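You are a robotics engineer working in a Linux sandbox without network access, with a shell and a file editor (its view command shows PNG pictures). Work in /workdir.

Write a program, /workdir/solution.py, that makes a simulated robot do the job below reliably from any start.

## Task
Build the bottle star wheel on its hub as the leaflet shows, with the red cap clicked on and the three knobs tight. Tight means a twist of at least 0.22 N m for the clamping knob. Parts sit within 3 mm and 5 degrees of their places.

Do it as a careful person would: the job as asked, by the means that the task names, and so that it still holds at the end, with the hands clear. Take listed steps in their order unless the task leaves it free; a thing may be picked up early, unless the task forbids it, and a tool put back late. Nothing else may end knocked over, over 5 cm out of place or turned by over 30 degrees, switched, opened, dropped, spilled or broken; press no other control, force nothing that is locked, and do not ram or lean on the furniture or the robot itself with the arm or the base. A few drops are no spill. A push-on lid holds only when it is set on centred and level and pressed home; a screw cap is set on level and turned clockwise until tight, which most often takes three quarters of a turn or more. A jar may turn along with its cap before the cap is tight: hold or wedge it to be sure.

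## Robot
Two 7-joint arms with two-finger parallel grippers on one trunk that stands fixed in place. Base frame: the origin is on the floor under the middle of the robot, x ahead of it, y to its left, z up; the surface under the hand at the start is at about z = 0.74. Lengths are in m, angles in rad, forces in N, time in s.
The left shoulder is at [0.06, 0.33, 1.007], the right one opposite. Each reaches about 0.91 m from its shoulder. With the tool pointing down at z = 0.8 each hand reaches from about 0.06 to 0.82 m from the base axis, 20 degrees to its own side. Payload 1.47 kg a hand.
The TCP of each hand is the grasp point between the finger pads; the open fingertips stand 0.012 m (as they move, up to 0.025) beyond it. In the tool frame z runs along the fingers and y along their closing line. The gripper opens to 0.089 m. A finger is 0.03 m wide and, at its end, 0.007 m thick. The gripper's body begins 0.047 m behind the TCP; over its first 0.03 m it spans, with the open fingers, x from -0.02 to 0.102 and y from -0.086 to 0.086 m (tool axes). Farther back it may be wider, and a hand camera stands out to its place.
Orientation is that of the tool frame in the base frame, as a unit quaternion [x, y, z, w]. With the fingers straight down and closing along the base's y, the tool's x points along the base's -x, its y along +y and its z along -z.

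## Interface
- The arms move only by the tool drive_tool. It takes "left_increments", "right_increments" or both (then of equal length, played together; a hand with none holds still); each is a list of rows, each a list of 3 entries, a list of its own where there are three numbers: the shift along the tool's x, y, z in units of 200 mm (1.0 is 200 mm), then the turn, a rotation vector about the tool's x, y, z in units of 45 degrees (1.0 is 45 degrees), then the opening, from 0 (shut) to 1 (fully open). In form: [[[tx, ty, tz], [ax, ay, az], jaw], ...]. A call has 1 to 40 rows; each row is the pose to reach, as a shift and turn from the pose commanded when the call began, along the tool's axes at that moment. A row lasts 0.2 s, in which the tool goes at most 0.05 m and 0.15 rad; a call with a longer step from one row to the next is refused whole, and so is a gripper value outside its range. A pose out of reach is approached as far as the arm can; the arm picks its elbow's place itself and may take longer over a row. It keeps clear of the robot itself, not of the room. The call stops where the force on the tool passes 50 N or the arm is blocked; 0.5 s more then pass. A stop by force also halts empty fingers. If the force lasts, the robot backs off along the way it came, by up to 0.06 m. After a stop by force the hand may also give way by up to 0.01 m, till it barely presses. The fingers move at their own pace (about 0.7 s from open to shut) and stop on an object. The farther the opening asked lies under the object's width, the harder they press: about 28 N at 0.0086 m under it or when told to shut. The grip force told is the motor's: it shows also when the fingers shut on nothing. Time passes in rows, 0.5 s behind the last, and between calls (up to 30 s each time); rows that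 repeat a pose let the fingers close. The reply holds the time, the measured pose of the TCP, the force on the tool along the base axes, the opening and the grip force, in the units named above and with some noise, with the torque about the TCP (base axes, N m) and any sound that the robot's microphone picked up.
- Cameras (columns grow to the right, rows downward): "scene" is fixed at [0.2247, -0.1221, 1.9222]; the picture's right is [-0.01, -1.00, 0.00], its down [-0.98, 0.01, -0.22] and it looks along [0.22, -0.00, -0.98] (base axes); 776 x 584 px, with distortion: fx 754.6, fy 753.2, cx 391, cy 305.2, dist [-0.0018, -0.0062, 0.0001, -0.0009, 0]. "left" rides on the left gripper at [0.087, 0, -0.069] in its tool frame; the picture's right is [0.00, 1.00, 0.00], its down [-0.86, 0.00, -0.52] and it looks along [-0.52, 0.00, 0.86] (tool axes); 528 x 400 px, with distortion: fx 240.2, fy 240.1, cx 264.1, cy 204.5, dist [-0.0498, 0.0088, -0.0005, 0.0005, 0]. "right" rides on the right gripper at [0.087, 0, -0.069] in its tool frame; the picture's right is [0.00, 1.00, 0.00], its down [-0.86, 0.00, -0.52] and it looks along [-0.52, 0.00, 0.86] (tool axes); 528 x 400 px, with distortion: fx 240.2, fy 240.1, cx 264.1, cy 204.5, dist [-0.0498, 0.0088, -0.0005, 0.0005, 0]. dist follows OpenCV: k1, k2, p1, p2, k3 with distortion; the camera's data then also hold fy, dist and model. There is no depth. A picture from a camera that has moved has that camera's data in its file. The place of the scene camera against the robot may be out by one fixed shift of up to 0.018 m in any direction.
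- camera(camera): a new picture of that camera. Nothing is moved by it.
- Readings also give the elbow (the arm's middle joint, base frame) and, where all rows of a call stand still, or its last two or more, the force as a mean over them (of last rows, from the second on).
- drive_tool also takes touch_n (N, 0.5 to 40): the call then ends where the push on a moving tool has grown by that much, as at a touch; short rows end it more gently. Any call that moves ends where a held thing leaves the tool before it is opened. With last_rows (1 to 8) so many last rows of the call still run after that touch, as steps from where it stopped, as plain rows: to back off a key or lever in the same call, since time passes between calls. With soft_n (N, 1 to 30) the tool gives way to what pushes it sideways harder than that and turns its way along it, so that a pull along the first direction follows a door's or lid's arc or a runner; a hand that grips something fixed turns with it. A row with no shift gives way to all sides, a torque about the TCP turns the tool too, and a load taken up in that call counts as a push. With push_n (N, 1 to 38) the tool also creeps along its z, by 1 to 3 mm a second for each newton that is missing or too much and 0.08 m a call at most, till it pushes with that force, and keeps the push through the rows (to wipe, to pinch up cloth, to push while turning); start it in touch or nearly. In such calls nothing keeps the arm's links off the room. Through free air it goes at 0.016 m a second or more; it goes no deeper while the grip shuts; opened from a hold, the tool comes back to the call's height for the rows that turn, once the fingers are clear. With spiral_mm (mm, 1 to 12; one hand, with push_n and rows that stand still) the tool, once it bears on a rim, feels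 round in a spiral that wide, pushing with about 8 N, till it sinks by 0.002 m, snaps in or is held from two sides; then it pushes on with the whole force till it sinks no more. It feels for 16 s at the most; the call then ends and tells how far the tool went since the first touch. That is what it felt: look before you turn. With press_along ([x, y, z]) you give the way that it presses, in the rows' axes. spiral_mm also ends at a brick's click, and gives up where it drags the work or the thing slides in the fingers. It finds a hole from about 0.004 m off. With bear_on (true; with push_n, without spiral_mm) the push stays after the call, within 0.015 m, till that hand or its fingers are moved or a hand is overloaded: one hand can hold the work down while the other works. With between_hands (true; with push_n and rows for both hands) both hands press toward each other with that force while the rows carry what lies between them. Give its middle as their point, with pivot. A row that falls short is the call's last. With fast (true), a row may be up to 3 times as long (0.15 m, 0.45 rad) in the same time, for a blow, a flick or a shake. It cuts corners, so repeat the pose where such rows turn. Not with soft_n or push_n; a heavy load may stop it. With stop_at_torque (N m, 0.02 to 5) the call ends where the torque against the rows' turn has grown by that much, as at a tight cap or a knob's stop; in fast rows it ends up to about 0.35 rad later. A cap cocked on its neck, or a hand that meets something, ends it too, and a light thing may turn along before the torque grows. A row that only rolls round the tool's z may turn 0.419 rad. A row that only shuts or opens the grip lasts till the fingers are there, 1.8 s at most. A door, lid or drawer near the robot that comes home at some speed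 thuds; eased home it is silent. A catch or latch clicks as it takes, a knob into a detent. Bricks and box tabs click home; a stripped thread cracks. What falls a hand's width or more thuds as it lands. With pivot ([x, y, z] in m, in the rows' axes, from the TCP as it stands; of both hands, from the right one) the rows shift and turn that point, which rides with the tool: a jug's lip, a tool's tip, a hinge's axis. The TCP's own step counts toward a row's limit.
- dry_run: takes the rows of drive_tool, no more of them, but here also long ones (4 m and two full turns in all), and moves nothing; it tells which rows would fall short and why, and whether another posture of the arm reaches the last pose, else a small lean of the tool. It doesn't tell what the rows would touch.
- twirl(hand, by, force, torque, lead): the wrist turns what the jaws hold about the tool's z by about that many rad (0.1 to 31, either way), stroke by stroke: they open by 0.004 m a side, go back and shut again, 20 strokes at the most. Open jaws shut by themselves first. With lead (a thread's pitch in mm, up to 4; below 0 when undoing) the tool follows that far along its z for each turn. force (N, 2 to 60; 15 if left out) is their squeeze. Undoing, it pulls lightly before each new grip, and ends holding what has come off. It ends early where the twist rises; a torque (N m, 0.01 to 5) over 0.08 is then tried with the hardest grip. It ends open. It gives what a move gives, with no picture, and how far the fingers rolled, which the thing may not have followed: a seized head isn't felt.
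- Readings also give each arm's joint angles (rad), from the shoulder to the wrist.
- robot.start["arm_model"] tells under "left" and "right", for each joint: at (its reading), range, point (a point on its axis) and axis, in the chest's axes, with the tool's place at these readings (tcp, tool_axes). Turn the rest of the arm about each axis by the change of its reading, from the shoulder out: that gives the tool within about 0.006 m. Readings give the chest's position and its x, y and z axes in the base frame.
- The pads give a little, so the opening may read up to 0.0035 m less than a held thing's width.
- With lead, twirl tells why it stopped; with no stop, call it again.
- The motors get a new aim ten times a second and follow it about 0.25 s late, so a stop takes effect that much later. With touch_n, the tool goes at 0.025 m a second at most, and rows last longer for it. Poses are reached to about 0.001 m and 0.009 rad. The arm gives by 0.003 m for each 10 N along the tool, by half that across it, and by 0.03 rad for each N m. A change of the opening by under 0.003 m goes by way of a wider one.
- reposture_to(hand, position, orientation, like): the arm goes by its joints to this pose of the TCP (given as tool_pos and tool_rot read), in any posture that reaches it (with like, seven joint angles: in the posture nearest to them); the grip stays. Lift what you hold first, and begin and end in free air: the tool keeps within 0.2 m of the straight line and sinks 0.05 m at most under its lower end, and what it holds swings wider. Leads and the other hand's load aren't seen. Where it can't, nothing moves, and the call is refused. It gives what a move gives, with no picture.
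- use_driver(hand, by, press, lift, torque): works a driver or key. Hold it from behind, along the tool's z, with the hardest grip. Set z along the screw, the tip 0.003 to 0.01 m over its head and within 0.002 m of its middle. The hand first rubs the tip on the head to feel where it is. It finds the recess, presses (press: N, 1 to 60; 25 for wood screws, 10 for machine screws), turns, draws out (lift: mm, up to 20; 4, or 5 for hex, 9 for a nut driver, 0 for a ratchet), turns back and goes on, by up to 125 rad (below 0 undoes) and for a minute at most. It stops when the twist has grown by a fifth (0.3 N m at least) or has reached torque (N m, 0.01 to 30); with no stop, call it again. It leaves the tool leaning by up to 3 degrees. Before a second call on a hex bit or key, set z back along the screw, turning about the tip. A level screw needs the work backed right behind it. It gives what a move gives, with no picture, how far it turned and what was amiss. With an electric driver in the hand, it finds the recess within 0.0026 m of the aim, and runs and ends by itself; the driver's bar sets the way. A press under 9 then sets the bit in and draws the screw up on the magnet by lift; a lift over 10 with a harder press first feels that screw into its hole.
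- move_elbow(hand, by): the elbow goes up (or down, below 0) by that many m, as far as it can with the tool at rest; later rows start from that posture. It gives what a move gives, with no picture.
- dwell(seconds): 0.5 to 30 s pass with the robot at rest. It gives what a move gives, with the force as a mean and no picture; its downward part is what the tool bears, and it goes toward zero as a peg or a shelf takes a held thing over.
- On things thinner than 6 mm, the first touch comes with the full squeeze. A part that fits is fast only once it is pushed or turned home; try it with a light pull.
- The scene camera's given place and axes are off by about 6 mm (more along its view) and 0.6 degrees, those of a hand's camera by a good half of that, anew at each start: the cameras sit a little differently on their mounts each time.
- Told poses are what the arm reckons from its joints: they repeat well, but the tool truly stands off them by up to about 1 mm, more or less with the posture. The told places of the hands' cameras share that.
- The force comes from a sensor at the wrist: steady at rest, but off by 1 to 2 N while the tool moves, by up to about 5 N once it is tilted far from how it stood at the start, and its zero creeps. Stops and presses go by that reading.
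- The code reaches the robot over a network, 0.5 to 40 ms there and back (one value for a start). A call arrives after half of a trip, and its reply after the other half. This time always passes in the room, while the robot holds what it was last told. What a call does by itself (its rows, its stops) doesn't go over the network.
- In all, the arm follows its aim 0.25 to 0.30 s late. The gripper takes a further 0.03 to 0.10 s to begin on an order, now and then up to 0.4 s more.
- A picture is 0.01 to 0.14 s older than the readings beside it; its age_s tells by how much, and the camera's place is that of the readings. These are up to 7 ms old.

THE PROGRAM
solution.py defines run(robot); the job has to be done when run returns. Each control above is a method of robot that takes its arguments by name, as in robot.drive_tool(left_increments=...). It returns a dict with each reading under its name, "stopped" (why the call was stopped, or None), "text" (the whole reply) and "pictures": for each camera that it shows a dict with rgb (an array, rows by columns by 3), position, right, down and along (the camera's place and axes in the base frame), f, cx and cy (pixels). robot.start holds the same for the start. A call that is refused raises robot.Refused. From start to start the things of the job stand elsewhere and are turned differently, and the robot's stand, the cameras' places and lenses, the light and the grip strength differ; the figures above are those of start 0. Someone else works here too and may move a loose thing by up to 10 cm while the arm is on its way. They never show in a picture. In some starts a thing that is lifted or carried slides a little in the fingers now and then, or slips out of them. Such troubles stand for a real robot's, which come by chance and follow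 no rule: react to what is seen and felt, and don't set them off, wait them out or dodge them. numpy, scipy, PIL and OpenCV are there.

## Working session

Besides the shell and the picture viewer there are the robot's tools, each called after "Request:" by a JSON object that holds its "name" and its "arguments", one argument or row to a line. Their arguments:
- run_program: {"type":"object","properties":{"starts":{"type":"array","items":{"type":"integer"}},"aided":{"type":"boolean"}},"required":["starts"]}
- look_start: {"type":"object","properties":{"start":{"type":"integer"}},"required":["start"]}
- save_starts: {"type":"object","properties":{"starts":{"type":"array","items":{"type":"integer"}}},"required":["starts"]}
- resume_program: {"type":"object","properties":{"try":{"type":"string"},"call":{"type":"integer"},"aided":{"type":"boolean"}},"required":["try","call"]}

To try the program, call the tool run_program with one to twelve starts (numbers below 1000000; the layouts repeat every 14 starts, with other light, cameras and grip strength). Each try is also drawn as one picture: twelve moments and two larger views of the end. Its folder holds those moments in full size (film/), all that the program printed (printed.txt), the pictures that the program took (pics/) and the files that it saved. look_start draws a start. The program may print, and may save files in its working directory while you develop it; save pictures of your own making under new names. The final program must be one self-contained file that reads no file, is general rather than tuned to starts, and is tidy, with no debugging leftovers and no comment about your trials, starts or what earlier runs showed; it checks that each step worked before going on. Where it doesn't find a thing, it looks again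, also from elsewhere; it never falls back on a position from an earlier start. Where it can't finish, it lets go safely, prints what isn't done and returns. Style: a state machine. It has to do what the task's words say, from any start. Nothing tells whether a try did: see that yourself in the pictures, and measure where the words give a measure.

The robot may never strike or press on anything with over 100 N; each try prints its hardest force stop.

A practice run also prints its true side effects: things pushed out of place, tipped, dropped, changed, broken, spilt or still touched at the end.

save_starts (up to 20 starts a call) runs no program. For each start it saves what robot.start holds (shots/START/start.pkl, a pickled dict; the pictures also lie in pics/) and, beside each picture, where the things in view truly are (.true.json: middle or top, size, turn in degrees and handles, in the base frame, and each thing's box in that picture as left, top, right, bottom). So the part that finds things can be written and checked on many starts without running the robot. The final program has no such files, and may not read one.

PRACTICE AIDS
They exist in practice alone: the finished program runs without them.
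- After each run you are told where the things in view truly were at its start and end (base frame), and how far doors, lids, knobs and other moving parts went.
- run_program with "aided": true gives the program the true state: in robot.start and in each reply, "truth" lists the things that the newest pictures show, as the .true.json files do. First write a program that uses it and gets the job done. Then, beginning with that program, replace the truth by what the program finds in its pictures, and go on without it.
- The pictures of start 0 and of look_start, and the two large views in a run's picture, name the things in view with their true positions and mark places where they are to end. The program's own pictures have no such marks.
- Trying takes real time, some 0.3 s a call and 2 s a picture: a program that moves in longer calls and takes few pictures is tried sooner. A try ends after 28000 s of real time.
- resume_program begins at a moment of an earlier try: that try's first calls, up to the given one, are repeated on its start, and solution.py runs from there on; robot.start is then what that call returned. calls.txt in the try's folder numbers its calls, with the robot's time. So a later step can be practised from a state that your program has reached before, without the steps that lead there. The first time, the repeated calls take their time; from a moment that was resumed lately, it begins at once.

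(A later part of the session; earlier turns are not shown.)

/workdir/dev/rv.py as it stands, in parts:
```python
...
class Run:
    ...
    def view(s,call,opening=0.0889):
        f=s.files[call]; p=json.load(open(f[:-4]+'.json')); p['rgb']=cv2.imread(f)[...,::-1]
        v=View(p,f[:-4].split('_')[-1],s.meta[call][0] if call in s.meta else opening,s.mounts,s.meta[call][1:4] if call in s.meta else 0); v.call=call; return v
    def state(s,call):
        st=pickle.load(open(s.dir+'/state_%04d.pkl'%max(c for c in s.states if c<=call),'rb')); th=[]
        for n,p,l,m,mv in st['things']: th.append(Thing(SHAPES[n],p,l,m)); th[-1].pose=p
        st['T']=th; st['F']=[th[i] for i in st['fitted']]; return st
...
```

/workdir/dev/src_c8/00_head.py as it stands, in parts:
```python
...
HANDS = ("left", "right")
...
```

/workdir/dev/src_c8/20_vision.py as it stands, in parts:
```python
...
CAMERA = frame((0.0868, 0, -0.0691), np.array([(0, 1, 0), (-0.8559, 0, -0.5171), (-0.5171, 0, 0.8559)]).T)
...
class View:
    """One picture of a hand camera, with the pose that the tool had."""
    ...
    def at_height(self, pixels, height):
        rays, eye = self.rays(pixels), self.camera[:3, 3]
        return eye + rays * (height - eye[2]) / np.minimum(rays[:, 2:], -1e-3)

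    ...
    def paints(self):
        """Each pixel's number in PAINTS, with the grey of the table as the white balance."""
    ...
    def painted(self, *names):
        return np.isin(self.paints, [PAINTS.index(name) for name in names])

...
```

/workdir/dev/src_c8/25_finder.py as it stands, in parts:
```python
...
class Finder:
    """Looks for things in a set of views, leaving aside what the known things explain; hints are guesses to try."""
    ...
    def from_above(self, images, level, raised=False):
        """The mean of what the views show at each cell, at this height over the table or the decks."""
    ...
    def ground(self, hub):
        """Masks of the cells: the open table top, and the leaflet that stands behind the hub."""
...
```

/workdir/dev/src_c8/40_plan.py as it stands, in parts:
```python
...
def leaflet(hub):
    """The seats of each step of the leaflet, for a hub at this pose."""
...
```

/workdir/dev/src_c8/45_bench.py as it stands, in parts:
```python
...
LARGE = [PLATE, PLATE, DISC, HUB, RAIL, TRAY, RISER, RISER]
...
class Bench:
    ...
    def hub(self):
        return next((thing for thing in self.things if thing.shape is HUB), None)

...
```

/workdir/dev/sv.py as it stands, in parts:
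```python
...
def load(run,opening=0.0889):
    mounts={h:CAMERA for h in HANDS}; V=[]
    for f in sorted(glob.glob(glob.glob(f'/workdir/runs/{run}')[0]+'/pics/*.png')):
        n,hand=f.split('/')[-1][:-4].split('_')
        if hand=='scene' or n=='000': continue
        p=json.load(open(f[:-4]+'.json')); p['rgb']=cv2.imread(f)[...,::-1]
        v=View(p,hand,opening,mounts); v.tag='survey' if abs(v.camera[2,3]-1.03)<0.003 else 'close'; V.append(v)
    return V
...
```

```bash
cd /workdir
grep -n -E 'PLAN|seen|TROUBLE|spacer' runs/027_start91/log.txt | cut -c1-170 | sed -n 1,75p
```

```text
20:86 123 hub seen right 3 [530.8 -50. 740. -0.2 0.1] [0.63 0.48 0.48 0.48]
27:111 167 hub seen left 3 [529.9 -49.8 740.4 0. 0.1] [0.59 0.46 0.46 0.46]
41:111 167 small spacer [471.8 71.4 739.5 5.3 0. ] 0.627
42:111 167 small spacer [437.4 -29.2 739.2 4.5 0. ] 0.649
45:111 167 small spacer [742.7 8.9 746.7 32.3 57.5] 0.422
52:122 223 examine spacer [742.7 8.9 746.7 32.3 57.5] 0.422
53:129 242 small spacer [743.5 6.1 745.5 39.6 48.6] 0.445
65:129 242 KNOWN spacer [471.8 71.4 739.5 5.3 0. ] 0.627
66:129 242 KNOWN spacer [437.4 -29.2 739.2 4.5 0. ] 0.649
70:129 242 KNOWN spacer [743.5 6.1 745.5 39.6 48.6] 0.445
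91:195 321 small spacer [471.8 71.6 739.4 7.3 0. ] 0.678
92:195 321 small spacer [437.5 -29. 739.4 0.6 0. ] 0.654
105:211 411 examine spot [ 0.46 -0. ] ['pad', 'pad', 'pad', 'pad', 'pad', 'pad', 'spacer', 'washer']
106:217 445 recheck spacer [471.8 71.5 739.3 4.2 0. ] [ 0.03 -0.08 -0.1 ] 0.678 0.651
107:217 445 recheck spacer [437.2 -29. 739.4 -4.4 0. ] [-0.23 -0.01 -0.05] 0.654 0.669
109:217 445 small spacer [ 337.8 38.8 747.6 -171.5 18.2] 0.323
111:223 473 recheck spacer [471.6 71.6 739.4 5.2 0. ] [-0.23 0.14 0.17] 0.651 0.675
112:223 473 recheck spacer [437.1 -28.9 739.8 3.5 0. ] [-0.14 0.08 0.37] 0.669 0.658
117:236 503 recheck spacer [471.5 71.6 739.4 5.6 0. ] [-0.04 -0.08 -0.03] 0.675 0.695
118:236 503 recheck spacer [437.1 -28.9 739.5 10.7 0. ] [ 0.01 -0.05 -0.25] 0.658 0.658
135:254 552 KNOWN spacer [471.5 71.6 739.4 5.6 0. ] 0.695
136:254 552 KNOWN spacer [437.1 -28.9 739.5 10.7 0. ] 0.658
140:254 552 KNOWN spacer [ 337.8 38.8 747.6 -171.5 18.2] 0.323
142:254 552 PLAN right spacer [437.1 -28.9 739.5 10.7 0. ] -> [ 444. -194. 740. -19.3 0. ] table w 20 droop 0 tool [ 437.1 -28.9 776.5 -180. 180. ] tilt -0.00362
145:259 572   seen [ 0.2 0.07 0.13 0.34 -11.1 -31.89] 0.53 [0.53]
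156:272 588 PLAN right spacer [471.5 71.6 739.4 5.6 0. ] -> [480. 148. 740. 5.6 0. ] table w 20 droop 0 tool [471.5 71.6 774.4 30. 180. ] tilt 0.0189
158:276 597   seen [ 0.1 -0. 0.44 -2.88 -0.57 19.79] 0.547 [0.6]
169:289 612 PLAN right knob [647.8 -87.2 754.5 74.6 90. ] -> [ 683.3 -138.7 756.1 -15.4 90. ] table w 15.6 droop 0 tool [ 654.4 -100.9 774.4 -15.4 150. ] tilt 0.0147
171:293 620   seen [ 0.34 0.15 0.98 -12.15 -15.24 -35.12] 0.462 [0.52]
185:313 655 PLAN left star plate [575.6 220. 757.6 67.8 0. ] -> [530.4 -49.9 778.2 59.9 0. ] seat w 28 droop 55 tool [ 617.5 322.8 780.4 -112.2 180. ] tilt -0.0195
188:319 671   seen [-0.4 0.42 -0.1 -0.58 0.32 3.91] 0.734 [0.75]
207:347 725 PLAN left spacer [ 444.5 -194.1 740.1 -25.3 0.4] -> [572.4 -49.9 787.5 -30.1 0. ] seat w 20 droop 0 tool [ 444.4 -193.8 783.1 -30. 179.6] tilt 0.28
209:351 733   seen [ -0.38 0.13 -1.24 13.31 8.8 -38.08] 0.535 [0.5]
223:364 752   CHECK spacer [ 0.24 -0.05 -0.11 0. -6.64 13.03] 0.483
225:364 752 PLAN left spacer [479.8 148.3 740.1 5.3 0.5] -> [509.4 -13.5 787.5 -0.1 0. ] seat w 20 droop 0 tool [480.1 148.4 783.1 -30. 179.5] tilt -0.283
227:368 757   seen [ -0.22 0.27 -0.49 10.06 -5.63 -25.93] 0.655 [0.67]
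241:381 775   CHECK spacer [-0.11 -0.37 -0.15 10.24 -6.45 71.69] 0.588
243:381 775 PLAN left spacer [ 337.8 38.8 747.6 -171.5 18.2] -> [509.3 -86.2 787.5 179.9 0. ] seat w 20 droop 0 tool [ 330.1 27.8 788.5 -125.2 161.8] tilt -18.2
245:385 782   seen [ -4.32 -5.06 3.25 -12.41 1.68 -90.13] 0.173 [0.16]
246:385 782 TROUBLE the spacer is not where it was 
252:396 801 small spacer [454.7 13.7 748.4 52.2 58.7] 0.331
254:396 801 TROUBLE there is no way to fit a spacer 
275:463 914 small spacer [ 756.4 -147.4 749.7 0.9 56.3] 0.352
278:469 958 recheck spacer [ 756.7 -147.1 750.4 -14. 58.2] [0.27 0.24 0.73] 0.352 0.236
280:469 958 examine spacer [ 756.4 -147.4 749.7 0.9 56.3] 0.352
283:476 972 small spacer [ 772.3 -167.2 745.4 5.1 90. ] 0.381
286:476 972 KNOWN spacer [572.4 -49.9 787. -30.1 0. ] 0.658
287:476 972 KNOWN spacer [509.4 -13.5 787. -0.1 0. ] 0.695
297:476 972 KNOWN spacer [ 772.3 -167.2 745.4 5.1 90. ] 0.381
299:476 972 PLAN right spacer [ 772.3 -167.2 745.4 5.1 90. ] -> [ 686.5 -332.1 749.7 35.1 90. ] table w 30 droop 0 tool [ 766.5 -152.7 769.7 5.1 165. ] tilt 15
302:481 991   seen [ 1.94 0.25 3.29 2.42 -0.76 4.78] 0.268 [0.25]
303:481 991 TROUBLE the spacer is not where it was 
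307:490 1006 small spacer [ 772.5 -168.2 745.2 -174.6 90. ] 0.38
309:490 1006 PLAN right spacer [ 772.5 -168.2 745.2 -174.6 90. ] -> [ 686.6 -314. 749.7 -144.6 90. ] table w 30 droop 0 tool [ 766.7 -153.7 769.5 5.4 165. ] tilt 15
311:494 1026   seen [ 0.92 0.85 0.75 0.99 0.33 10.57] 0.278 [0.25]
312:494 1026 TROUBLE the spacer is not where it was 
317:504 1042 small spacer [ 772.5 -168.4 745.2 5.5 90. ] 0.375
319:504 1042 PLAN right spacer [ 772.5 -168.4 745.2 5.5 90. ] -> [ 686.6 -314. 749.7 35.6 90. ] table w 30 droop 0 tool [ 766.7 -154. 769.6 5.6 165. ] tilt 15
321:508 1061   seen [ 0.26 0.95 -0.63 0.35 0.08 5.65] 0.279 [0.25]
322:508 1061 TROUBLE the spacer is not where it was 
328:519 1078 small spacer [ 772.7 -168.7 744.8 -174. 90. ] 0.384
330:519 1078 PLAN right spacer [ 772.7 -168.7 744.8 -174. 90. ] -> [ 686.7 -313.9 749.8 -144. 90. ] table w 30 droop 0 tool [ 768.7 -154. 769.7 6. 165. ] tilt 15
332:523 1097   seen [-1.53 0.89 -4.36 -1.4 -0.82 6.03] 0.281 [0.21]
333:523 1097 TROUBLE the spacer is not where it was 
338:533 1113 small spacer [ 772.6 -169.1 744.9 5.2 90. ] 0.401
340:533 1113 PLAN right spacer [ 772.6 -169.1 744.9 5.2 90. ] -> [ 686.5 -314.1 749.7 35.2 90. ] table w 30 droop 0 tool [ 768.8 -154.4 769.8 5.2 165. ] tilt 15
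342:537 1135   seen [ 2.87 0.11 -2.7 -2.28 -0.62 7.53] 0.296 [0.21]
343:537 1135 TROUBLE the spacer is not where it was 
```

```bash
cd /workdir && sed -n 1,141p runs/027_start91/log.txt | grep -v KNOWN | cut -c1-150; cat dev/rv.py; cat dev/crop.py | head -30
```

```text
0 0 == survey
1 1     TEXT move_elbow ['right hand out of reach, approached as far as the arm can: row 1'] ['right hand out of reach, approached as far as the arm c
2 3 reposture right [ 1.2 -0.23 -0.71 2.21 -0.17 1.11 -2.56] [-1.18 0. -0. 1.77 -0. 1.37 -1.71]
7 15     TEXT move_elbow ['left hand out of reach, approached as far as the arm can: row 1'] ['left hand out of reach, approached as far as the arm ca
22 31     TEXT move_elbow ['left hand out of reach, approached as far as the arm can: row 1'] ['left hand out of reach, approached as far as the arm c
33 41     TEXT move_elbow ['left hand out of reach, approached as far as the arm can: row 1'] ['left hand out of reach, approached as far as the arm c
36 44     TEXT move_elbow ['left hand out of reach, approached as far as the arm can: row 1'] ['left hand out of reach, approached as far as the arm c
54 65     TEXT move_elbow ['right hand out of reach, approached as far as the arm can: row 1'] ['right hand out of reach, approached as far as the arm
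65 75     TEXT move_elbow ['right hand out of reach, approached as far as the arm can: row 1'] ['right hand out of reach, approached as far as the arm
67 77 large star plate [ 562.4 -412.3 752.9 37.5 7. ] 0.711
67 77 large star plate [578.4 219. 763.6 8.1 0.1] 0.746
67 77 large clamp disc [ 450.1 -405.4 740.6 11.9 0. ] 0.561
67 77 large hub [527.6 -47.1 740.2 0.2 0. ] 0.476
67 77 large rail [327.7 -62.8 740.1 0.2 0. ] 0.469
67 77 large tray [ 587.3 -337.3 740. 33.8 0. ] 0.122
67 77 large riser [ 572.6 -317.3 739.9 -2.7 0. ] 0.737
67 77 large riser [119.9 229. 740. -10.2 0. ] 0.0672
68 92     TEXT move_elbow ['right hand out of reach, approached as far as the arm can: row 1'] ['right hand out of reach, approached as far as the arm
80 111 calibrated right 6 0.811 [-1.25 2.39 -0.08 -4.3 -4.77 4.79]
86 123 hub seen right 3 [530.8 -50. 740. -0.2 0.1] [0.63 0.48 0.48 0.48]
87 126     TEXT move_elbow ['right hand out of reach, approached as far as the arm can: row 1'] ['right hand out of reach, approached as far as the ar
88 128 reposture right [ 0.51 0.03 0.03 1.99 0. 1.12 -1.96] [-1.18 0. -0. 1.77 -0. 1.37 -1.71]
93 139     TEXT move_elbow ['left hand out of reach, approached as far as the arm can: row 1'] ['left hand out of reach, approached as far as the arm 
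96 142     TEXT move_elbow ['left hand out of reach, approached as far as the arm can: row 1'] ['left hand out of reach, approached as far as the arm 
104 154 calibrated left 6 0.745 [-4.49 3.06 3.6 -2.21 5.28 0.11]
109 163     TEXT move_elbow ['left hand out of reach, approached as far as the arm can: row 1'] ['left hand out of reach, approached as far as the arm
111 167 hub seen left 3 [529.9 -49.8 740.4 0. 0.1] [0.59 0.46 0.46 0.46]
111 167 large star plate [ 565. -415.2 752.6 37.2 6.7] 0.79
111 167 large star plate [575.3 219.8 757.4 8. 0. ] 0.76
111 167 large clamp disc [ 453.2 -407.9 739.7 22.3 0. ] 0.746
111 167 large rail [330.5 -64.8 739.9 -0.1 0. ] 0.641
111 167 large tray [ 589.5 -339.9 740. 33.4 0. ] 0.12
111 167 large riser [ 574.9 -320.4 739.9 -1. 0. ] 0.802
111 167 large riser [109.4 214.1 740. -9. 0. ] 0.0537
111 167 small pad [285.2 15.7 739.7 43. 0. ] 0.636
111 167 small red cap [ 510.7 -201.9 738.9 -0.6 0. ] 0.831
111 167 small washer [330.4 32.9 757.9 -5.3 0. ] 0.692
111 167 small washer [330.3 -20.1 758.2 -0.3 0. ] 0.712
111 167 small washer [330.3 -73. 758.2 3.6 0. ] 0.738
111 167 small knob [647.9 -86.7 754.2 74.2 90. ] 0.47
111 167 small spacer [471.8 71.4 739.5 5.3 0. ] 0.627
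111 167 small spacer [437.4 -29.2 739.2 4.5 0. ] 0.649
111 167 small knob [388.1 -86.4 739.8 45.6 0. ] 0.518
111 167 small knob [ 394.1 -282.1 739.8 32.1 0. ] 0.569
111 167 small spacer [742.7 8.9 746.7 32.3 57.5] 0.422
111 167 == examine
111 167 examine knob [647.9 -86.7 754.2 74.2 90. ] 0.47
112 198     TEXT move_elbow ['left hand out of reach, approached as far as the arm can: row 1'] ['left hand out of reach, approached as far as the arm
118 215     TEXT move_elbow ['right hand out of reach, approached as far as the arm can: row 1'] ['right hand out of reach, approached as far as the a
119 218 reposture right [ 0.88 0.03 -0.51 1.99 0.02 1.12 0.02] [ 0.74 0.08 -0.01 1.76 -0.58 1.5 1.95]
122 223 small knob [647.3 -87.2 755.2 74.7 90. ] 0.491
122 223 examine spacer [742.7 8.9 746.7 32.3 57.5] 0.422
129 242 small spacer [743.5 6.1 745.5 39.6 48.6] 0.445
129 242 == survey
147 272     TEXT move_elbow ['left hand out of reach, approached as far as the arm can: row 1'] ['left hand out of reach, approached as far as the arm
152 276     TEXT move_elbow ['left hand out of reach, approached as far as the arm can: row 1'] ['left hand out of reach, approached as far as the arm
159 283     TEXT move_elbow ['left hand out of reach, approached as far as the arm can: row 1'] ['left hand out of reach, approached as far as the arm
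165 292     TEXT move_elbow ['right hand out of reach, approached as far as the arm can: row 1'] ['right hand out of reach, approached as far as the a
180 307     TEXT move_elbow ['right hand out of reach, approached as far as the arm can: row 1'] ['right hand out of reach, approached as far as the a
185 312     TEXT move_elbow ['right hand out of reach, approached as far as the arm can: row 1'] ['right hand out of reach, approached as far as the a
188 314     TEXT move_elbow ['right hand out of reach, approached as far as the arm can: row 1'] ['right hand out of reach, approached as far as the a
193 319     TEXT move_elbow ['right hand out of reach, approached as far as the arm can: row 1'] ['right hand out of reach, approached as far as the a
195 321 large star plate [ 565. -415.4 752.8 37.2 6.7] 0.782
195 321 large star plate [575.2 220.2 757.6 8.1 0. ] 0.745
195 321 large clamp disc [ 453.3 -408. 740. 22.3 0. ] 0.769
195 321 large rail [330.5 -64.9 740. -0.1 0. ] 0.673
195 321 large tray [ 587.1 -337.2 740. 34.9 0. ] 0.108
195 321 large riser [ 575. -320.5 740. -0.9 0. ] 0.784
195 321 large riser [153.8 754.1 740. -10. 0. ] 0.0205
195 321 small red cap [ 510.8 -202. 739.4 1.5 0. ] 0.826
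195 321 small washer [330.3 -20. 758. 0.8 0. ] 0.694
195 321 small washer [330.4 -73.1 758.5 -0.6 0. ] 0.719
195 321 small washer [334.4 31.7 766.2 -8.4 78.9] 0.352
195 321 small spacer [471.8 71.6 739.4 7.3 0. ] 0.678
195 321 small spacer [437.5 -29. 739.4 0.6 0. ] 0.654
195 321 small knob [388. -86.6 740. 45.4 0. ] 0.565
195 321 small knob [ 394.2 -282.3 740.1 32.2 0. ] 0.582
195 321 small knob [648. -86.1 754.9 73.5 90. ] 0.482
195 321 == examine
195 321 examine washer [334.4 31.7 766.2 -8.4 78.9] 0.352
196 352     TEXT move_elbow ['right hand out of reach, approached as far as the arm can: row 1'] ['right hand out of reach, approached as far as the a
202 367 recheck washer [330.1 -19.7 758.5 3.7 0. ] [-0.18 0.37 0.5 ] 0.694 0.761
202 367 recheck washer [330. -72.7 758.3 -7.4 0. ] [-0.37 0.35 -0.23] 0.719 0.759
202 367 examine knob [648. -86.1 754.9 73.5 90. ] 0.482
207 403     TEXT move_elbow ['right hand out of reach, approached as far as the arm can: row 1'] ['right hand out of reach, approached as far as the a
208 405 reposture right [-0.29 0.04 0.68 1.99 -0.03 1.11 0.04] [ 0.33 0.1 0. 1.64 0.13 1.52 -2.33]
211 411 small knob [647.8 -87.2 754.5 74.6 90. ] 0.489
211 411 examine spot [ 0.46 -0. ] ['pad', 'pad', 'pad', 'pad', 'pad', 'pad', 'spacer', 'washer']
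217 445 recheck spacer [471.8 71.5 739.3 4.2 0. ] [ 0.03 -0.08 -0.1 ] 0.678 0.651
217 445 recheck spacer [437.2 -29. 739.4 -4.4 0. ] [-0.23 -0.01 -0.05] 0.654 0.669
217 445 recheck knob [387.7 -86.5 739.6 44.8 0. ] [-0.31 0.12 -0.38] 0.565 0.571
217 445 small spacer [ 337.8 38.8 747.6 -171.5 18.2] 0.323
217 445 examine spot [0.46 0.02] ['pad', 'pad', 'pad', 'pad', 'pad', 'pad', 'washer']
223 473 recheck spacer [471.6 71.6 739.4 5.2 0. ] [-0.23 0.14 0.17] 0.651 0.675
223 473 recheck spacer [437.1 -28.9 739.8 3.5 0. ] [-0.14 0.08 0.37] 0.669 0.658
223 473 examine spot [0.58 0.03] ['pad', 'pad', 'pad', 'pad', 'pad', 'pad', 'washer']
229 490 recheck star plate [575.8 219.5 757.7 7.9 0. ] [ 0.56 -0.64 0.16] 0.745 0.809
229 490 examine spot [0.48 0.03] ['pad', 'pad', 'pad', 'pad', 'pad', 'pad', 'washer']
230 492     TEXT move_elbow ['right hand out of reach, approached as far as the arm can: row 1'] ['right hand out of reach, approached as far as the a
236 503 recheck spacer [471.5 71.6 739.4 5.6 0. ] [-0.04 -0.08 -0.03] 0.675 0.695
236 503 recheck spacer [437.1 -28.9 739.5 10.7 0. ] [ 0.01 -0.05 -0.25] 0.658 0.658
236 503 examine spot [ 0.26 -0.49] ['pad', 'pad', 'pad', 'pad', 'pad', 'pad', 'washer']
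242 520     TEXT move_elbow ['right hand out of reach, approached as far as the arm can: row 1'] ['right hand out of reach, approached as far as the a
243 523 reposture right [-0.65 -0.48 -0.03 2.48 -0.01 1.14 -1.28] [-0.62 -0.38 -0. 2.12 -0.08 1.55 2.65]
246 531 examine spot [0.61 0.14] ['pad', 'pad', 'pad', 'pad', 'pad', 'pad', 'washer']
249 538     TEXT move_elbow ['right hand out of reach, approached as far as the arm can: row 1'] ['right hand out of reach, approached as far as the a
252 547     TEXT move_elbow ['right hand out of reach, approached as far as the arm can: row 1'] ['right hand out of reach, approached as far as the a
254 552 recheck star plate [575.6 220. 757.6 7.8 0. ] [-0.18 0.44 -0.11] 0.809 0.791
254 552 == choose
exec(open('/workdir/dev/ld.py').read())
SHAPES={x.name:x for x in LARGE+SMALL}
HUBS={0:(.53,-.15),3:(.53,-.15),4:(.53,-.15),1:(.53,-.25),2:(.53,-.05),7:(.53,-.05),10:(.53,-.05),5:(.58,0),6:(.58,-.2),13:(.58,-.2),8:(.58,-.05),9:(.53,0),11:(.48,-.1),12:(.63,-.15)}
class Run:
    def __init__(s,name):
        s.dir=glob.glob(f'/workdir/runs/{name}')[0]; s.start=int(s.dir.split('start')[-1]); s.hub=upright((*HUBS[s.start%14],0.74))
        fs=[f for f in glob.glob(s.dir+'/pics/*.png') if not f.split('/')[-1].startswith('000')]; fs.sort(key=lambda f:int(f.split('/')[-1].split('_')[0]))
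        s.log=open(s.dir+'/log.txt').read().split('\n'); s.meta={}
        try:
            with open(s.dir+'/views.txt') as f: s.meta={int(l.split()[0]):np.array(l.split()[1:],float) for l in f}
        except OSError: pass
        calls=sorted(s.meta) or [int(l.split()[0]) for l in open(s.dir+'/calls.txt') if 'camera' in l]
        s.files=dict(zip(calls,fs[len(fs)-len(calls):])); s.mounts={h:CAMERA for h in HANDS}
        s.states=sorted(int(f[-8:-4]) for f in glob.glob(s.dir+'/state_*.pkl'))
    def view(s,call,opening=0.0889):
        f=s.files[call]; p=json.load(open(f[:-4]+'.json')); p['rgb']=cv2.imread(f)[...,::-1]
        v=View(p,f[:-4].split('_')[-1],s.meta[call][0] if call in s.meta else opening,s.mounts,s.meta[call][1:4] if call in s.meta else 0); v.call=call; return v
    def state(s,call):
        st=pickle.load(open(s.dir+'/state_%04d.pkl'%max(c for c in s.states if c<=call),'rb')); th=[]
        for n,p,l,m,mv in st['things']: th.append(Thing(SHAPES[n],p,l,m)); th[-1].pose=p
        st['T']=th; st['F']=[th[i] for i in st['fitted']]; return st
    def lines(s,word): return [(int(l.split()[0]),l) for l in s.log if word in l]
# crop.py out  run:call_from:call_to:x,y,z(mm) ...   rows of crops round a point
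_n=__name__; __name__='x'; exec(open('/workdir/dev/simplan.py').read())
rows=[]
for a in sys.argv[2:]:
    run,c0,c1,p=a.split(':'); R=Run(run); R.mounts.update(R.state(max(int(c1),R.states[0]))['mounts']); p=np.array(p.split(','),float)*1e-3; ims=[]
    for c in [c for c in R.files if int(c0)<=c<=int(c1)][-4:]:
        v=R.view(c); q=v.project(p); h=v.focal[0]*0.045/np.linalg.norm(v.camera[:3,3]-p); z=125/h
        ims.append(cv2.warpAffine(v.rgb,np.array([[z,0,125-q[0]*z],[0,z,125-q[1]*z]]),(250,250),flags=cv2.INTER_CUBIC))
    rows.append(np.hstack(ims+[np.zeros((250,250,3),np.uint8)]*(4-len(ims))))
cv2.imwrite('/workdir/view/'+sys.argv[1],np.vstack(rows)[...,::-1])
```

```bash
cd /workdir && cat > dev/showtop.py <<'EOF'
# showtop.py run c0 c1 : ground masks and paints of a sweep
_n=__name__; __name__='x'; exec(open('/workdir/dev/simplan.py').read())
R=Run(sys.argv[1]); c0,c1=int(sys.argv[2]),int(sys.argv[3]); st=R.state(R.states[0]); R.mounts.update(st['mounts'])
views=[R.view(c) for c in R.files if c0<=c<=c1]; T=[t for t in st['T'] if t.shape in LARGE]
f=Finder(views,T); top,wall=f.ground(R.hub[:3,3])
rgb=np.dstack([f.from_above([v.rgb[...,k] for v in views],0) for k in range(3)]).clip(0,255).astype(np.uint8)
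bare=f.from_above([v.painted('grey')|p for v,p in zip(views,f.plain)],0)
im=rgb.copy(); 
for m,c in ((top,(0,255,0)),(wall,(255,0,0))): im[cv2.morphologyEx(np.uint8(m),cv2.MORPH_GRADIENT,np.ones((2,2)))>0]=c
g=np.dstack([np.uint8(bare.clip(0,1)*255)]*3)
out=np.vstack([im[::-1,::-1],g[::-1,::-1]]); cv2.imwrite('/workdir/view/top.png',cv2.resize(out,None,fx=1.7,fy=1.7)[...,::-1])
sel=views[::max(1,len(views)//6)][:6]
COL=np.array([(0,0,0),(255,0,0),(255,255,0),(255,128,0),(160,110,60),(0,255,0),(0,0,255),(100,140,200),(255,255,255),(60,0,60),(128,128,128)],np.uint8)
rows=[np.hstack([cv2.resize(v.rgb,(264,200)) for v in sel]),np.hstack([cv2.resize(COL[v.paints],(264,200)) for v in sel])]
cv2.imwrite('/workdir/view/paints.png',np.vstack(rows)[...,::-1])
EOF
python3 dev/showtop.py 027_start91 1 67
```

```text
(no output)
```

View /workdir/view/top.png

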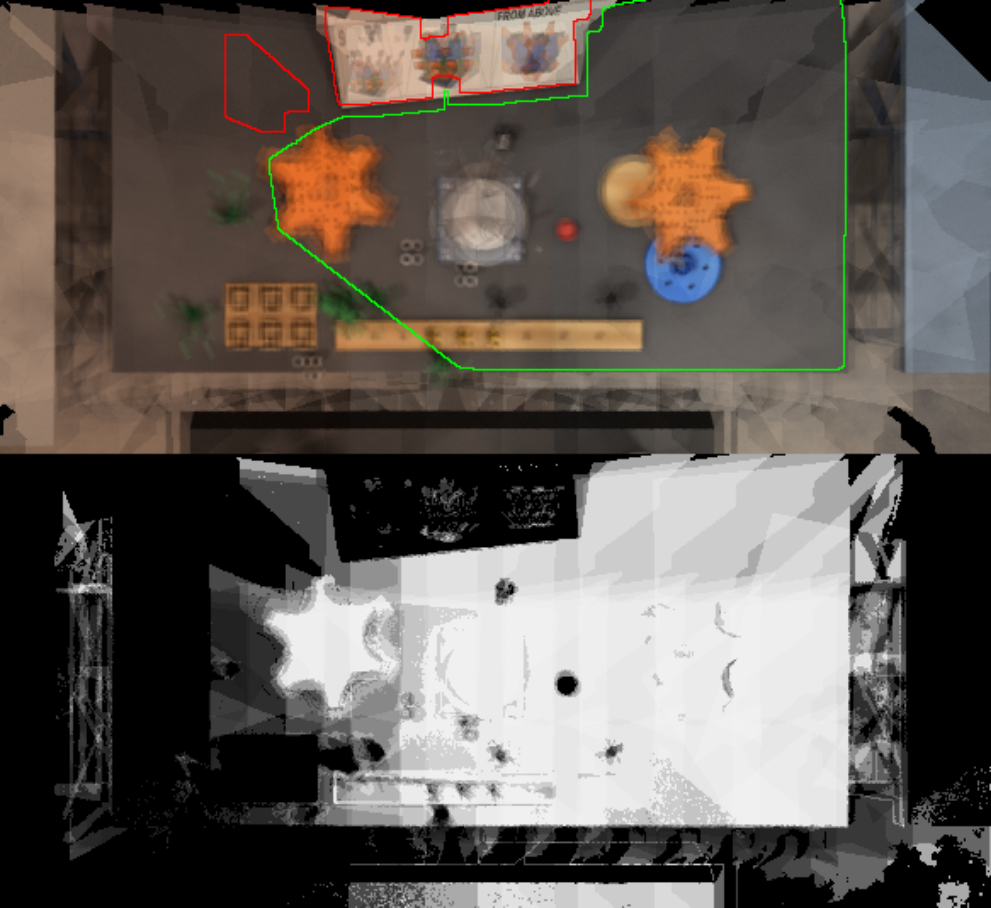

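View /workdir/view/paints.png

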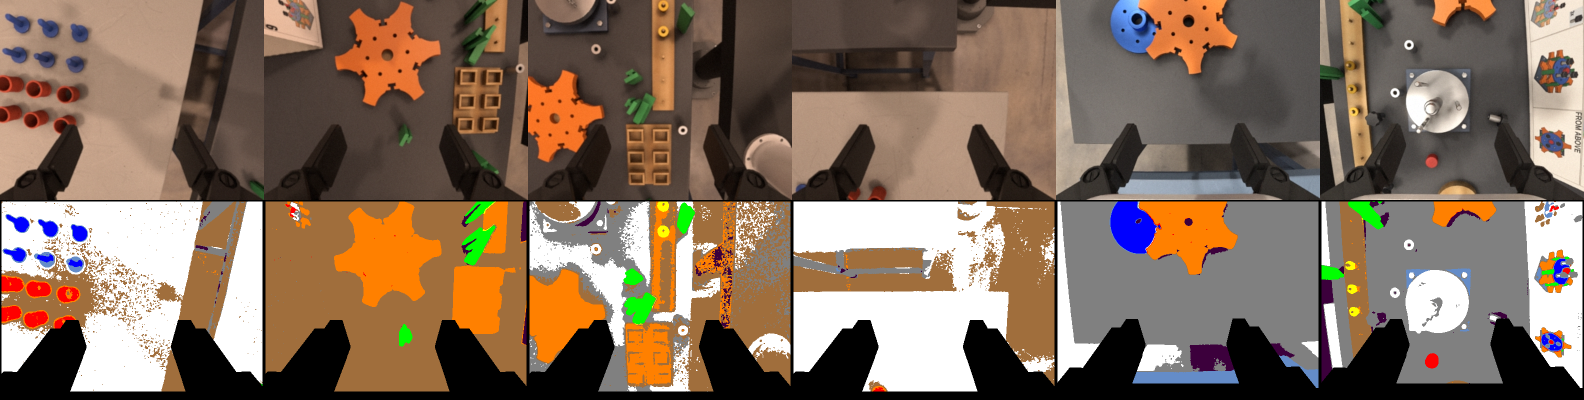

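Request:
{"name": "save_starts", "arguments": {
  "starts": [500,501,502,503,504,505,506,507,508,509,510,511,512,513,514,515,516,517,518,519]
}}

```text
shots/500: start.pkl, pics/000_scene.true.json, pics/000_right.true.json, pics/000_left.true.json
shots/501: start.pkl, pics/000_scene.true.json, pics/000_right.true.json, pics/000_left.true.json
shots/502: start.pkl, pics/000_scene.true.json, pics/000_right.true.json, pics/000_left.true.json
shots/503: start.pkl, pics/000_scene.true.json, pics/000_right.true.json, pics/000_left.true.json
shots/504: start.pkl, pics/000_scene.true.json, pics/000_right.true.json, pics/000_left.true.json
shots/505: start.pkl, pics/000_scene.true.json, pics/000_right.true.json, pics/000_left.true.json
shots/506: start.pkl, pics/000_scene.true.json, pics/000_right.true.json, pics/000_left.true.json
shots/507: start.pkl, pics/000_scene.true.json, pics/000_right.true.json, pics/000_left.true.json
shots/508: start.pkl, pics/000_scene.true.json, pics/000_right.true.json, pics/000_left.true.json
shots/509: start.pkl, pics/000_scene.true.json, pics/000_right.true.json, pics/000_left.true.json
shots/510: start.pkl, pics/000_scene.true.json, pics/000_right.true.json, pics/000_left.true.json
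shots/511: start.pkl, pics/000_scene.true.json, pics/000_right.true.json, pics/000_left.true.json
shots/512: start.pkl, pics/000_scene.true.json, pics/000_right.true.json, pics/000_left.true.json
shots/513: start.pkl, pics/000_scene.true.json, pics/000_right.true.json, pics/000_left.true.json
shots/514: start.pkl, pics/000_scene.true.json, pics/000_right.true.json, pics/000_left.true.json
shots/515: start.pkl, pics/000_scene.true.json, pics/000_right.true.json, pics/000_left.true.json
shots/516: start.pkl, pics/000_scene.true.json, pics/000_right.true.json, pics/000_left.true.json
shots/517: start.pkl, pics/000_scene.true.json, pics/000_right.true.json, pics/000_left.true.json
shots/518: start.pkl, pics/000_scene.true.json, pics/000_right.true.json, pics/000_left.true.json
shots/519: start.pkl, pics/000_scene.true.json, pics/000_right.true.json, pics/000_left.true.json
```

Request:
{"name": "save_starts", "arguments": {
  "starts": [520,521,522,523,524,525,526,527,528,529,530,531,532,533,534,535,536,537,538,539]
}}

```text
shots/520: start.pkl, pics/000_scene.true.json, pics/000_right.true.json, pics/000_left.true.json
shots/521: start.pkl, pics/000_scene.true.json, pics/000_right.true.json, pics/000_left.true.json
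shots/522: start.pkl, pics/000_scene.true.json, pics/000_right.true.json, pics/000_left.true.json
shots/523: start.pkl, pics/000_scene.true.json, pics/000_right.true.json, pics/000_left.true.json
shots/524: start.pkl, pics/000_scene.true.json, pics/000_right.true.json, pics/000_left.true.json
shots/525: start.pkl, pics/000_scene.true.json, pics/000_right.true.json, pics/000_left.true.json
shots/526: start.pkl, pics/000_scene.true.json, pics/000_right.true.json, pics/000_left.true.json
shots/527: start.pkl, pics/000_scene.true.json, pics/000_right.true.json, pics/000_left.true.json
shots/528: start.pkl, pics/000_scene.true.json, pics/000_right.true.json, pics/000_left.true.json
shots/529: start.pkl, pics/000_scene.true.json, pics/000_right.true.json, pics/000_left.true.json
shots/530: start.pkl, pics/000_scene.true.json, pics/000_right.true.json, pics/000_left.true.json
shots/531: start.pkl, pics/000_scene.true.json, pics/000_right.true.json, pics/000_left.true.json
shots/532: start.pkl, pics/000_scene.true.json, pics/000_right.true.json, pics/000_left.true.json
shots/533: start.pkl, pics/000_scene.true.json, pics/000_right.true.json, pics/000_left.true.json
shots/534: start.pkl, pics/000_scene.true.json, pics/000_right.true.json, pics/000_left.true.json
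shots/535: start.pkl, pics/000_scene.true.json, pics/000_right.true.json, pics/000_left.true.json
shots/536: start.pkl, pics/000_scene.true.json, pics/000_right.true.json, pics/000_left.true.json
shots/537: start.pkl, pics/000_scene.true.json, pics/000_right.true.json, pics/000_left.true.json
shots/538: start.pkl, pics/000_scene.true.json, pics/000_right.true.json, pics/000_left.true.json
shots/539: start.pkl, pics/000_scene.true.json, pics/000_right.true.json, pics/000_left.true.json
```

Request:
{"name": "save_starts", "arguments": {
  "starts": [540,541,542,543,544,545,546,547,548,549,550,551,552,553,554,555,556,557,558,559]
}}

```text
shots/540: start.pkl, pics/000_scene.true.json, pics/000_right.true.json, pics/000_left.true.json
shots/541: start.pkl, pics/000_scene.true.json, pics/000_right.true.json, pics/000_left.true.json
shots/542: start.pkl, pics/000_scene.true.json, pics/000_right.true.json, pics/000_left.true.json
shots/543: start.pkl, pics/000_scene.true.json, pics/000_right.true.json, pics/000_left.true.json
shots/544: start.pkl, pics/000_scene.true.json, pics/000_right.true.json, pics/000_left.true.json
shots/545: start.pkl, pics/000_scene.true.json, pics/000_right.true.json, pics/000_left.true.json
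shots/546: start.pkl, pics/000_scene.true.json, pics/000_right.true.json, pics/000_left.true.json
shots/547: start.pkl, pics/000_scene.true.json, pics/000_right.true.json, pics/000_left.true.json
shots/548: start.pkl, pics/000_scene.true.json, pics/000_right.true.json, pics/000_left.true.json
shots/549: start.pkl, pics/000_scene.true.json, pics/000_right.true.json, pics/000_left.true.json
shots/550: start.pkl, pics/000_scene.true.json, pics/000_right.true.json, pics/000_left.true.json
shots/551: start.pkl, pics/000_scene.true.json, pics/000_right.true.json, pics/000_left.true.json
shots/552: start.pkl, pics/000_scene.true.json, pics/000_right.true.json, pics/000_left.true.json
shots/553: start.pkl, pics/000_scene.true.json, pics/000_right.true.json, pics/000_left.true.json
shots/554: start.pkl, pics/000_scene.true.json, pics/000_right.true.json, pics/000_left.true.json
shots/555: start.pkl, pics/000_scene.true.json, pics/000_right.true.json, pics/000_left.true.json
shots/556: start.pkl, pics/000_scene.true.json, pics/000_right.true.json, pics/000_left.true.json
shots/557: start.pkl, pics/000_scene.true.json, pics/000_right.true.json, pics/000_left.true.json
shots/558: start.pkl, pics/000_scene.true.json, pics/000_right.true.json, pics/000_left.true.json
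shots/559: start.pkl, pics/000_scene.true.json, pics/000_right.true.json, pics/000_left.true.json
```

Request:
{"name": "save_starts", "arguments": {
  "starts": [560,561,562,563,564,565,566,567,568,569,570,571,572,573,574,575,576,577,578,579]
}}

```text
shots/560: start.pkl, pics/000_scene.true.json, pics/000_right.true.json, pics/000_left.true.json
shots/561: start.pkl, pics/000_scene.true.json, pics/000_right.true.json, pics/000_left.true.json
shots/562: start.pkl, pics/000_scene.true.json, pics/000_right.true.json, pics/000_left.true.json
shots/563: start.pkl, pics/000_scene.true.json, pics/000_right.true.json, pics/000_left.true.json
shots/564: start.pkl, pics/000_scene.true.json, pics/000_right.true.json, pics/000_left.true.json
shots/565: start.pkl, pics/000_scene.true.json, pics/000_right.true.json, pics/000_left.true.json
shots/566: start.pkl, pics/000_scene.true.json, pics/000_right.true.json, pics/000_left.true.json
shots/567: start.pkl, pics/000_scene.true.json, pics/000_right.true.json, pics/000_left.true.json
shots/568: start.pkl, pics/000_scene.true.json, pics/000_right.true.json, pics/000_left.true.json
shots/569: start.pkl, pics/000_scene.true.json, pics/000_right.true.json, pics/000_left.true.json
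shots/570: start.pkl, pics/000_scene.true.json, pics/000_right.true.json, pics/000_left.true.json
shots/571: start.pkl, pics/000_scene.true.json, pics/000_right.true.json, pics/000_left.true.json
shots/572: start.pkl, pics/000_scene.true.json, pics/000_right.true.json, pics/000_left.true.json
shots/573: start.pkl, pics/000_scene.true.json, pics/000_right.true.json, pics/000_left.true.json
shots/574: start.pkl, pics/000_scene.true.json, pics/000_right.true.json, pics/000_left.true.json
shots/575: start.pkl, pics/000_scene.true.json, pics/000_right.true.json, pics/000_left.true.json
shots/576: start.pkl, pics/000_scene.true.json, pics/000_right.true.json, pics/000_left.true.json
shots/577: start.pkl, pics/000_scene.true.json, pics/000_right.true.json, pics/000_left.true.json
shots/578: start.pkl, pics/000_scene.true.json, pics/000_right.true.json, pics/000_left.true.json
shots/579: start.pkl, pics/000_scene.true.json, pics/000_right.true.json, pics/000_left.true.json
```

```bash
cd /workdir
cat > dev/casts.py <<'EOF'
_n=__name__; __name__='x'; exec(open('/workdir/dev/simplan.py').read())
rows=[]; ims=[]
for s in range(500,580):
    st=pickle.load(open(f'/workdir/shots/{s}/start.pkl','rb'))
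    for h in HANDS:
        v=View(st['pictures'][h],h,0.0889,{h:CAMERA})
        ys,xs=np.nonzero(v.clear); px=np.c_[xs,ys][::11]; p=v.at_height(px,0.74)
        on=(p[:,0]>0.3)&(p[:,0]<0.72)&(abs(p[:,1])<0.55)
        c=cv2.GaussianBlur(v.rgb,(0,0),0.8)[px[on,1],px[on,0]].astype(float); sat=1-c.min(1)/(c.max(1)+1e-6)
        g=np.median(c[(sat<0.45)&(c.max(1)>25)&(c.max(1)<170)],0)
        fl=cv2.erode(1-v.clear,np.ones((15,15)))>0
        noise=np.median(np.abs(v.rgb.astype(float)-cv2.GaussianBlur(v.rgb.astype(float),(0,0),1.5))[v.clear>0])
        lap=np.percentile(np.abs(cv2.Sobel(v.tones[...,0],-1,1,0)),99.7)/np.percentile(np.abs(cv2.Sobel(cv2.GaussianBlur(v.tones[...,0],(0,0),2),-1,1,0)),99.7)
        rows.append((s,h[0],*g,1-g.min()/g.max(),g[0]/g[1],g[2]/g[1],noise,lap,on.mean())); ims.append(v.rgb)
A=np.array([r[2:] for r in rows]); np.set_printoptions(precision=2,suppress=True,linewidth=150)
print('R G B sat r/g b/g noise sharp on'); print(np.percentile(A,[0,2,10,50,90,98,100],axis=0))
pick=[]
for k,sg,n in ((1,1,'dark'),(1,-1,'bright'),(3,-1,'sat'),(4,1,'lowR'),(5,1,'lowB'),(5,-1,'highB'),(6,-1,'noisy'),(7,1,'blur')):
    o=np.argsort(sg*A[:,k])[:3]; print(n,[(rows[i][0],rows[i][0]%14,rows[i][1],round(A[i,k],2)) for i in o]); pick.append(o[0])
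cv2.imwrite('/workdir/view/casts.png',np.vstack([np.hstack([cv2.resize(ims[i],(396,300)) for i in pick[j:j+4]]) for j in (0,4)])[...,::-1])
pickle.dump(rows,open('/workdir/dev/cache/casts.pkl','wb'))
EOF
python3 dev/casts.py | sed 's/np.float64//g'
```

```text
R G B sat r/g b/g noise sharp on
[[ 61.    58.    56.     0.     0.88   0.9    0.71   1.58   0.37]
 [ 65.36  65.18  63.     0.     0.92   0.93   0.74   1.62   0.39]
 [ 72.    71.    69.9    0.02   0.97   0.96   0.86   1.69   0.44]
 [ 85.    84.    83.     0.05   1.02   0.99   1.21   1.92   0.52]
 [ 98.1   96.2   95.1    0.11   1.08   1.04   1.9    2.15   0.65]
 [109.64 105.82 104.82   0.16   1.1    1.08   2.11   2.25   0.75]
 [125.   117.   118.     0.25   1.21   1.11   2.17   2.31   0.76]]
dark [(510, 6, 'r', (58.0)), (521, 3, 'r', (59.0)), (533, 1, 'r', (64.0))]
bright [(543, 11, 'l', (117.0)), (531, 13, 'r', (110.0)), (514, 10, 'r', (108.0))]
sat [(574, 0, 'l', (0.25)), (563, 3, 'r', (0.21)), (531, 13, 'r', (0.17))]
lowR [(563, 3, 'r', (0.88)), (552, 6, 'r', (0.91)), (540, 8, 'r', (0.92))]
lowB [(574, 0, 'l', (0.9)), (525, 7, 'l', (0.91)), (525, 7, 'r', (0.92))]
highB [(563, 3, 'r', (1.11)), (527, 9, 'r', (1.09)), (522, 4, 'r', (1.08))]
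noisy [(578, 4, 'r', (2.17)), (562, 2, 'r', (2.16)), (541, 9, 'r', (2.13))]
blur [(534, 2, 'r', (1.58)), (506, 2, 'r', (1.6)), (555, 9, 'r', (1.6))]
```

View /workdir/view/casts.png

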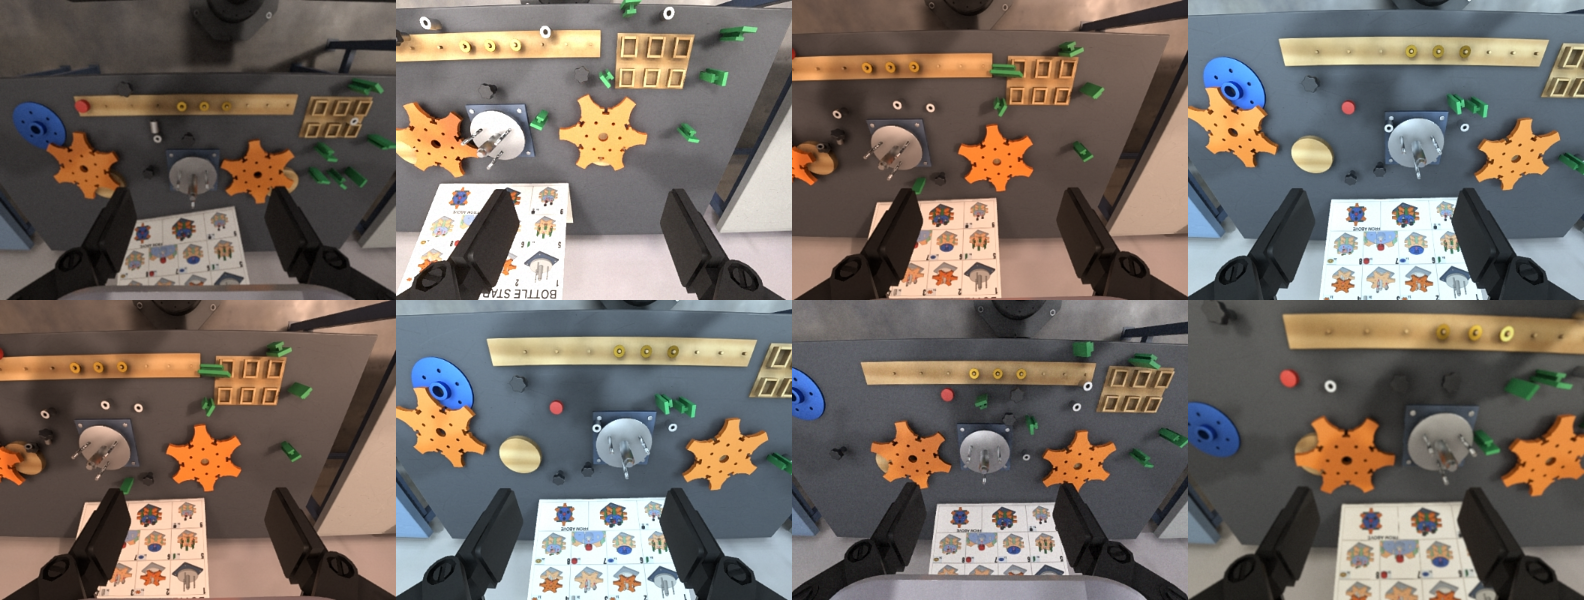

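```bash
cd /workdir && grep -E 'large|TROUBLE|== survey' runs/027_start90/log.txt | cut -c1-110 | head -34; python3 dev/showtop.py 027_start90 1 66
```

```text
0 0 == survey
68 75 large star plate [ 551.6 -515. 749.7 51.9 5.1] 0.574
68 75 large star plate [416.3 172.6 739.3 55.9 3.3] 0.047
68 75 large clamp disc [ 430.8 -610.8 734.8 65.1 0. ] 0.623
68 75 large hub [ 841.3 -310.9 736.6 -179.2 0. ] 0.166
68 75 large rail [ 374.4 -215.7 739.7 -0.1 0. ] 0.454
68 75 large tray [ 410.9 170.6 739.9 -179.8 0. ] 0.426
68 75 large riser [ 617.7 -470.6 739.9 26. 0. ] 0.337
68 75 large riser [ 617.7 -470.6 739.9 26. 0. ] 0.337
68 75 TROUBLE the hub and a star plate are not in sight 
68 75 == survey
135 160 large star plate [ 550.7 -512.6 747.5 51.9 5. ] 0.69
135 160 large star plate [577.9 -9.8 746.4 13.1 6.4] 0.47
135 160 large clamp disc [ 429.8 -607.9 733.3 65.3 0. ] 0.75
135 160 large hub [ 808.5 -119.6 739. -78.3 0. ] 0.249
135 160 large rail [ 373.8 -213.2 739.7 -0.1 0. ] 0.469
135 160 large tray [ 411.5 169.7 739.8 -179.7 0. ] 0.378
135 160 large riser [620.9 71.5 739.9 13. 0. ] 0.415
135 160 large riser [ 617.5 -468.4 739.9 27.3 0. ] 0.353
135 160 TROUBLE the hub and a star plate are not in sight 
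135 160 == survey
204 252 large star plate [579.4 -10. 750.3 13.2 6.5] 0.47
204 252 large star plate [ 551.8 -509.7 748.4 51.9 5.1] 0.712
204 252 large clamp disc [ 430.4 -605.5 733.6 65.2 0. ] 0.735
204 252 large hub [ 575.5 -197.1 733.5 -0.1 0. ] 0.521
204 252 large rail [ 377.1 -213.9 739.5 -0.3 0. ] 0.304
204 252 large tray [ 414.2 168.3 739.8 -179.7 0. ] 0.427
204 252 large riser [622.1 70. 739.8 11.3 0. ] 0.394
204 252 large riser [ 618. -466.6 739.9 7.1 0. ] 0.369
243 347 large star plate [ 556. -512.8 756. 52.2 5. ] 0.789
243 347 large star plate [581.4 -10. 752. 13.2 6.7] 0.781
243 347 large clamp disc [ 434.7 -608.2 741.3 65.5 0. ] 0.771
243 347 large rail [ 379.5 -215.6 740. 0.1 0. ] 0.621
243 347 large tray [414. 169.5 739.8 179.9 0. ] 0.622
```

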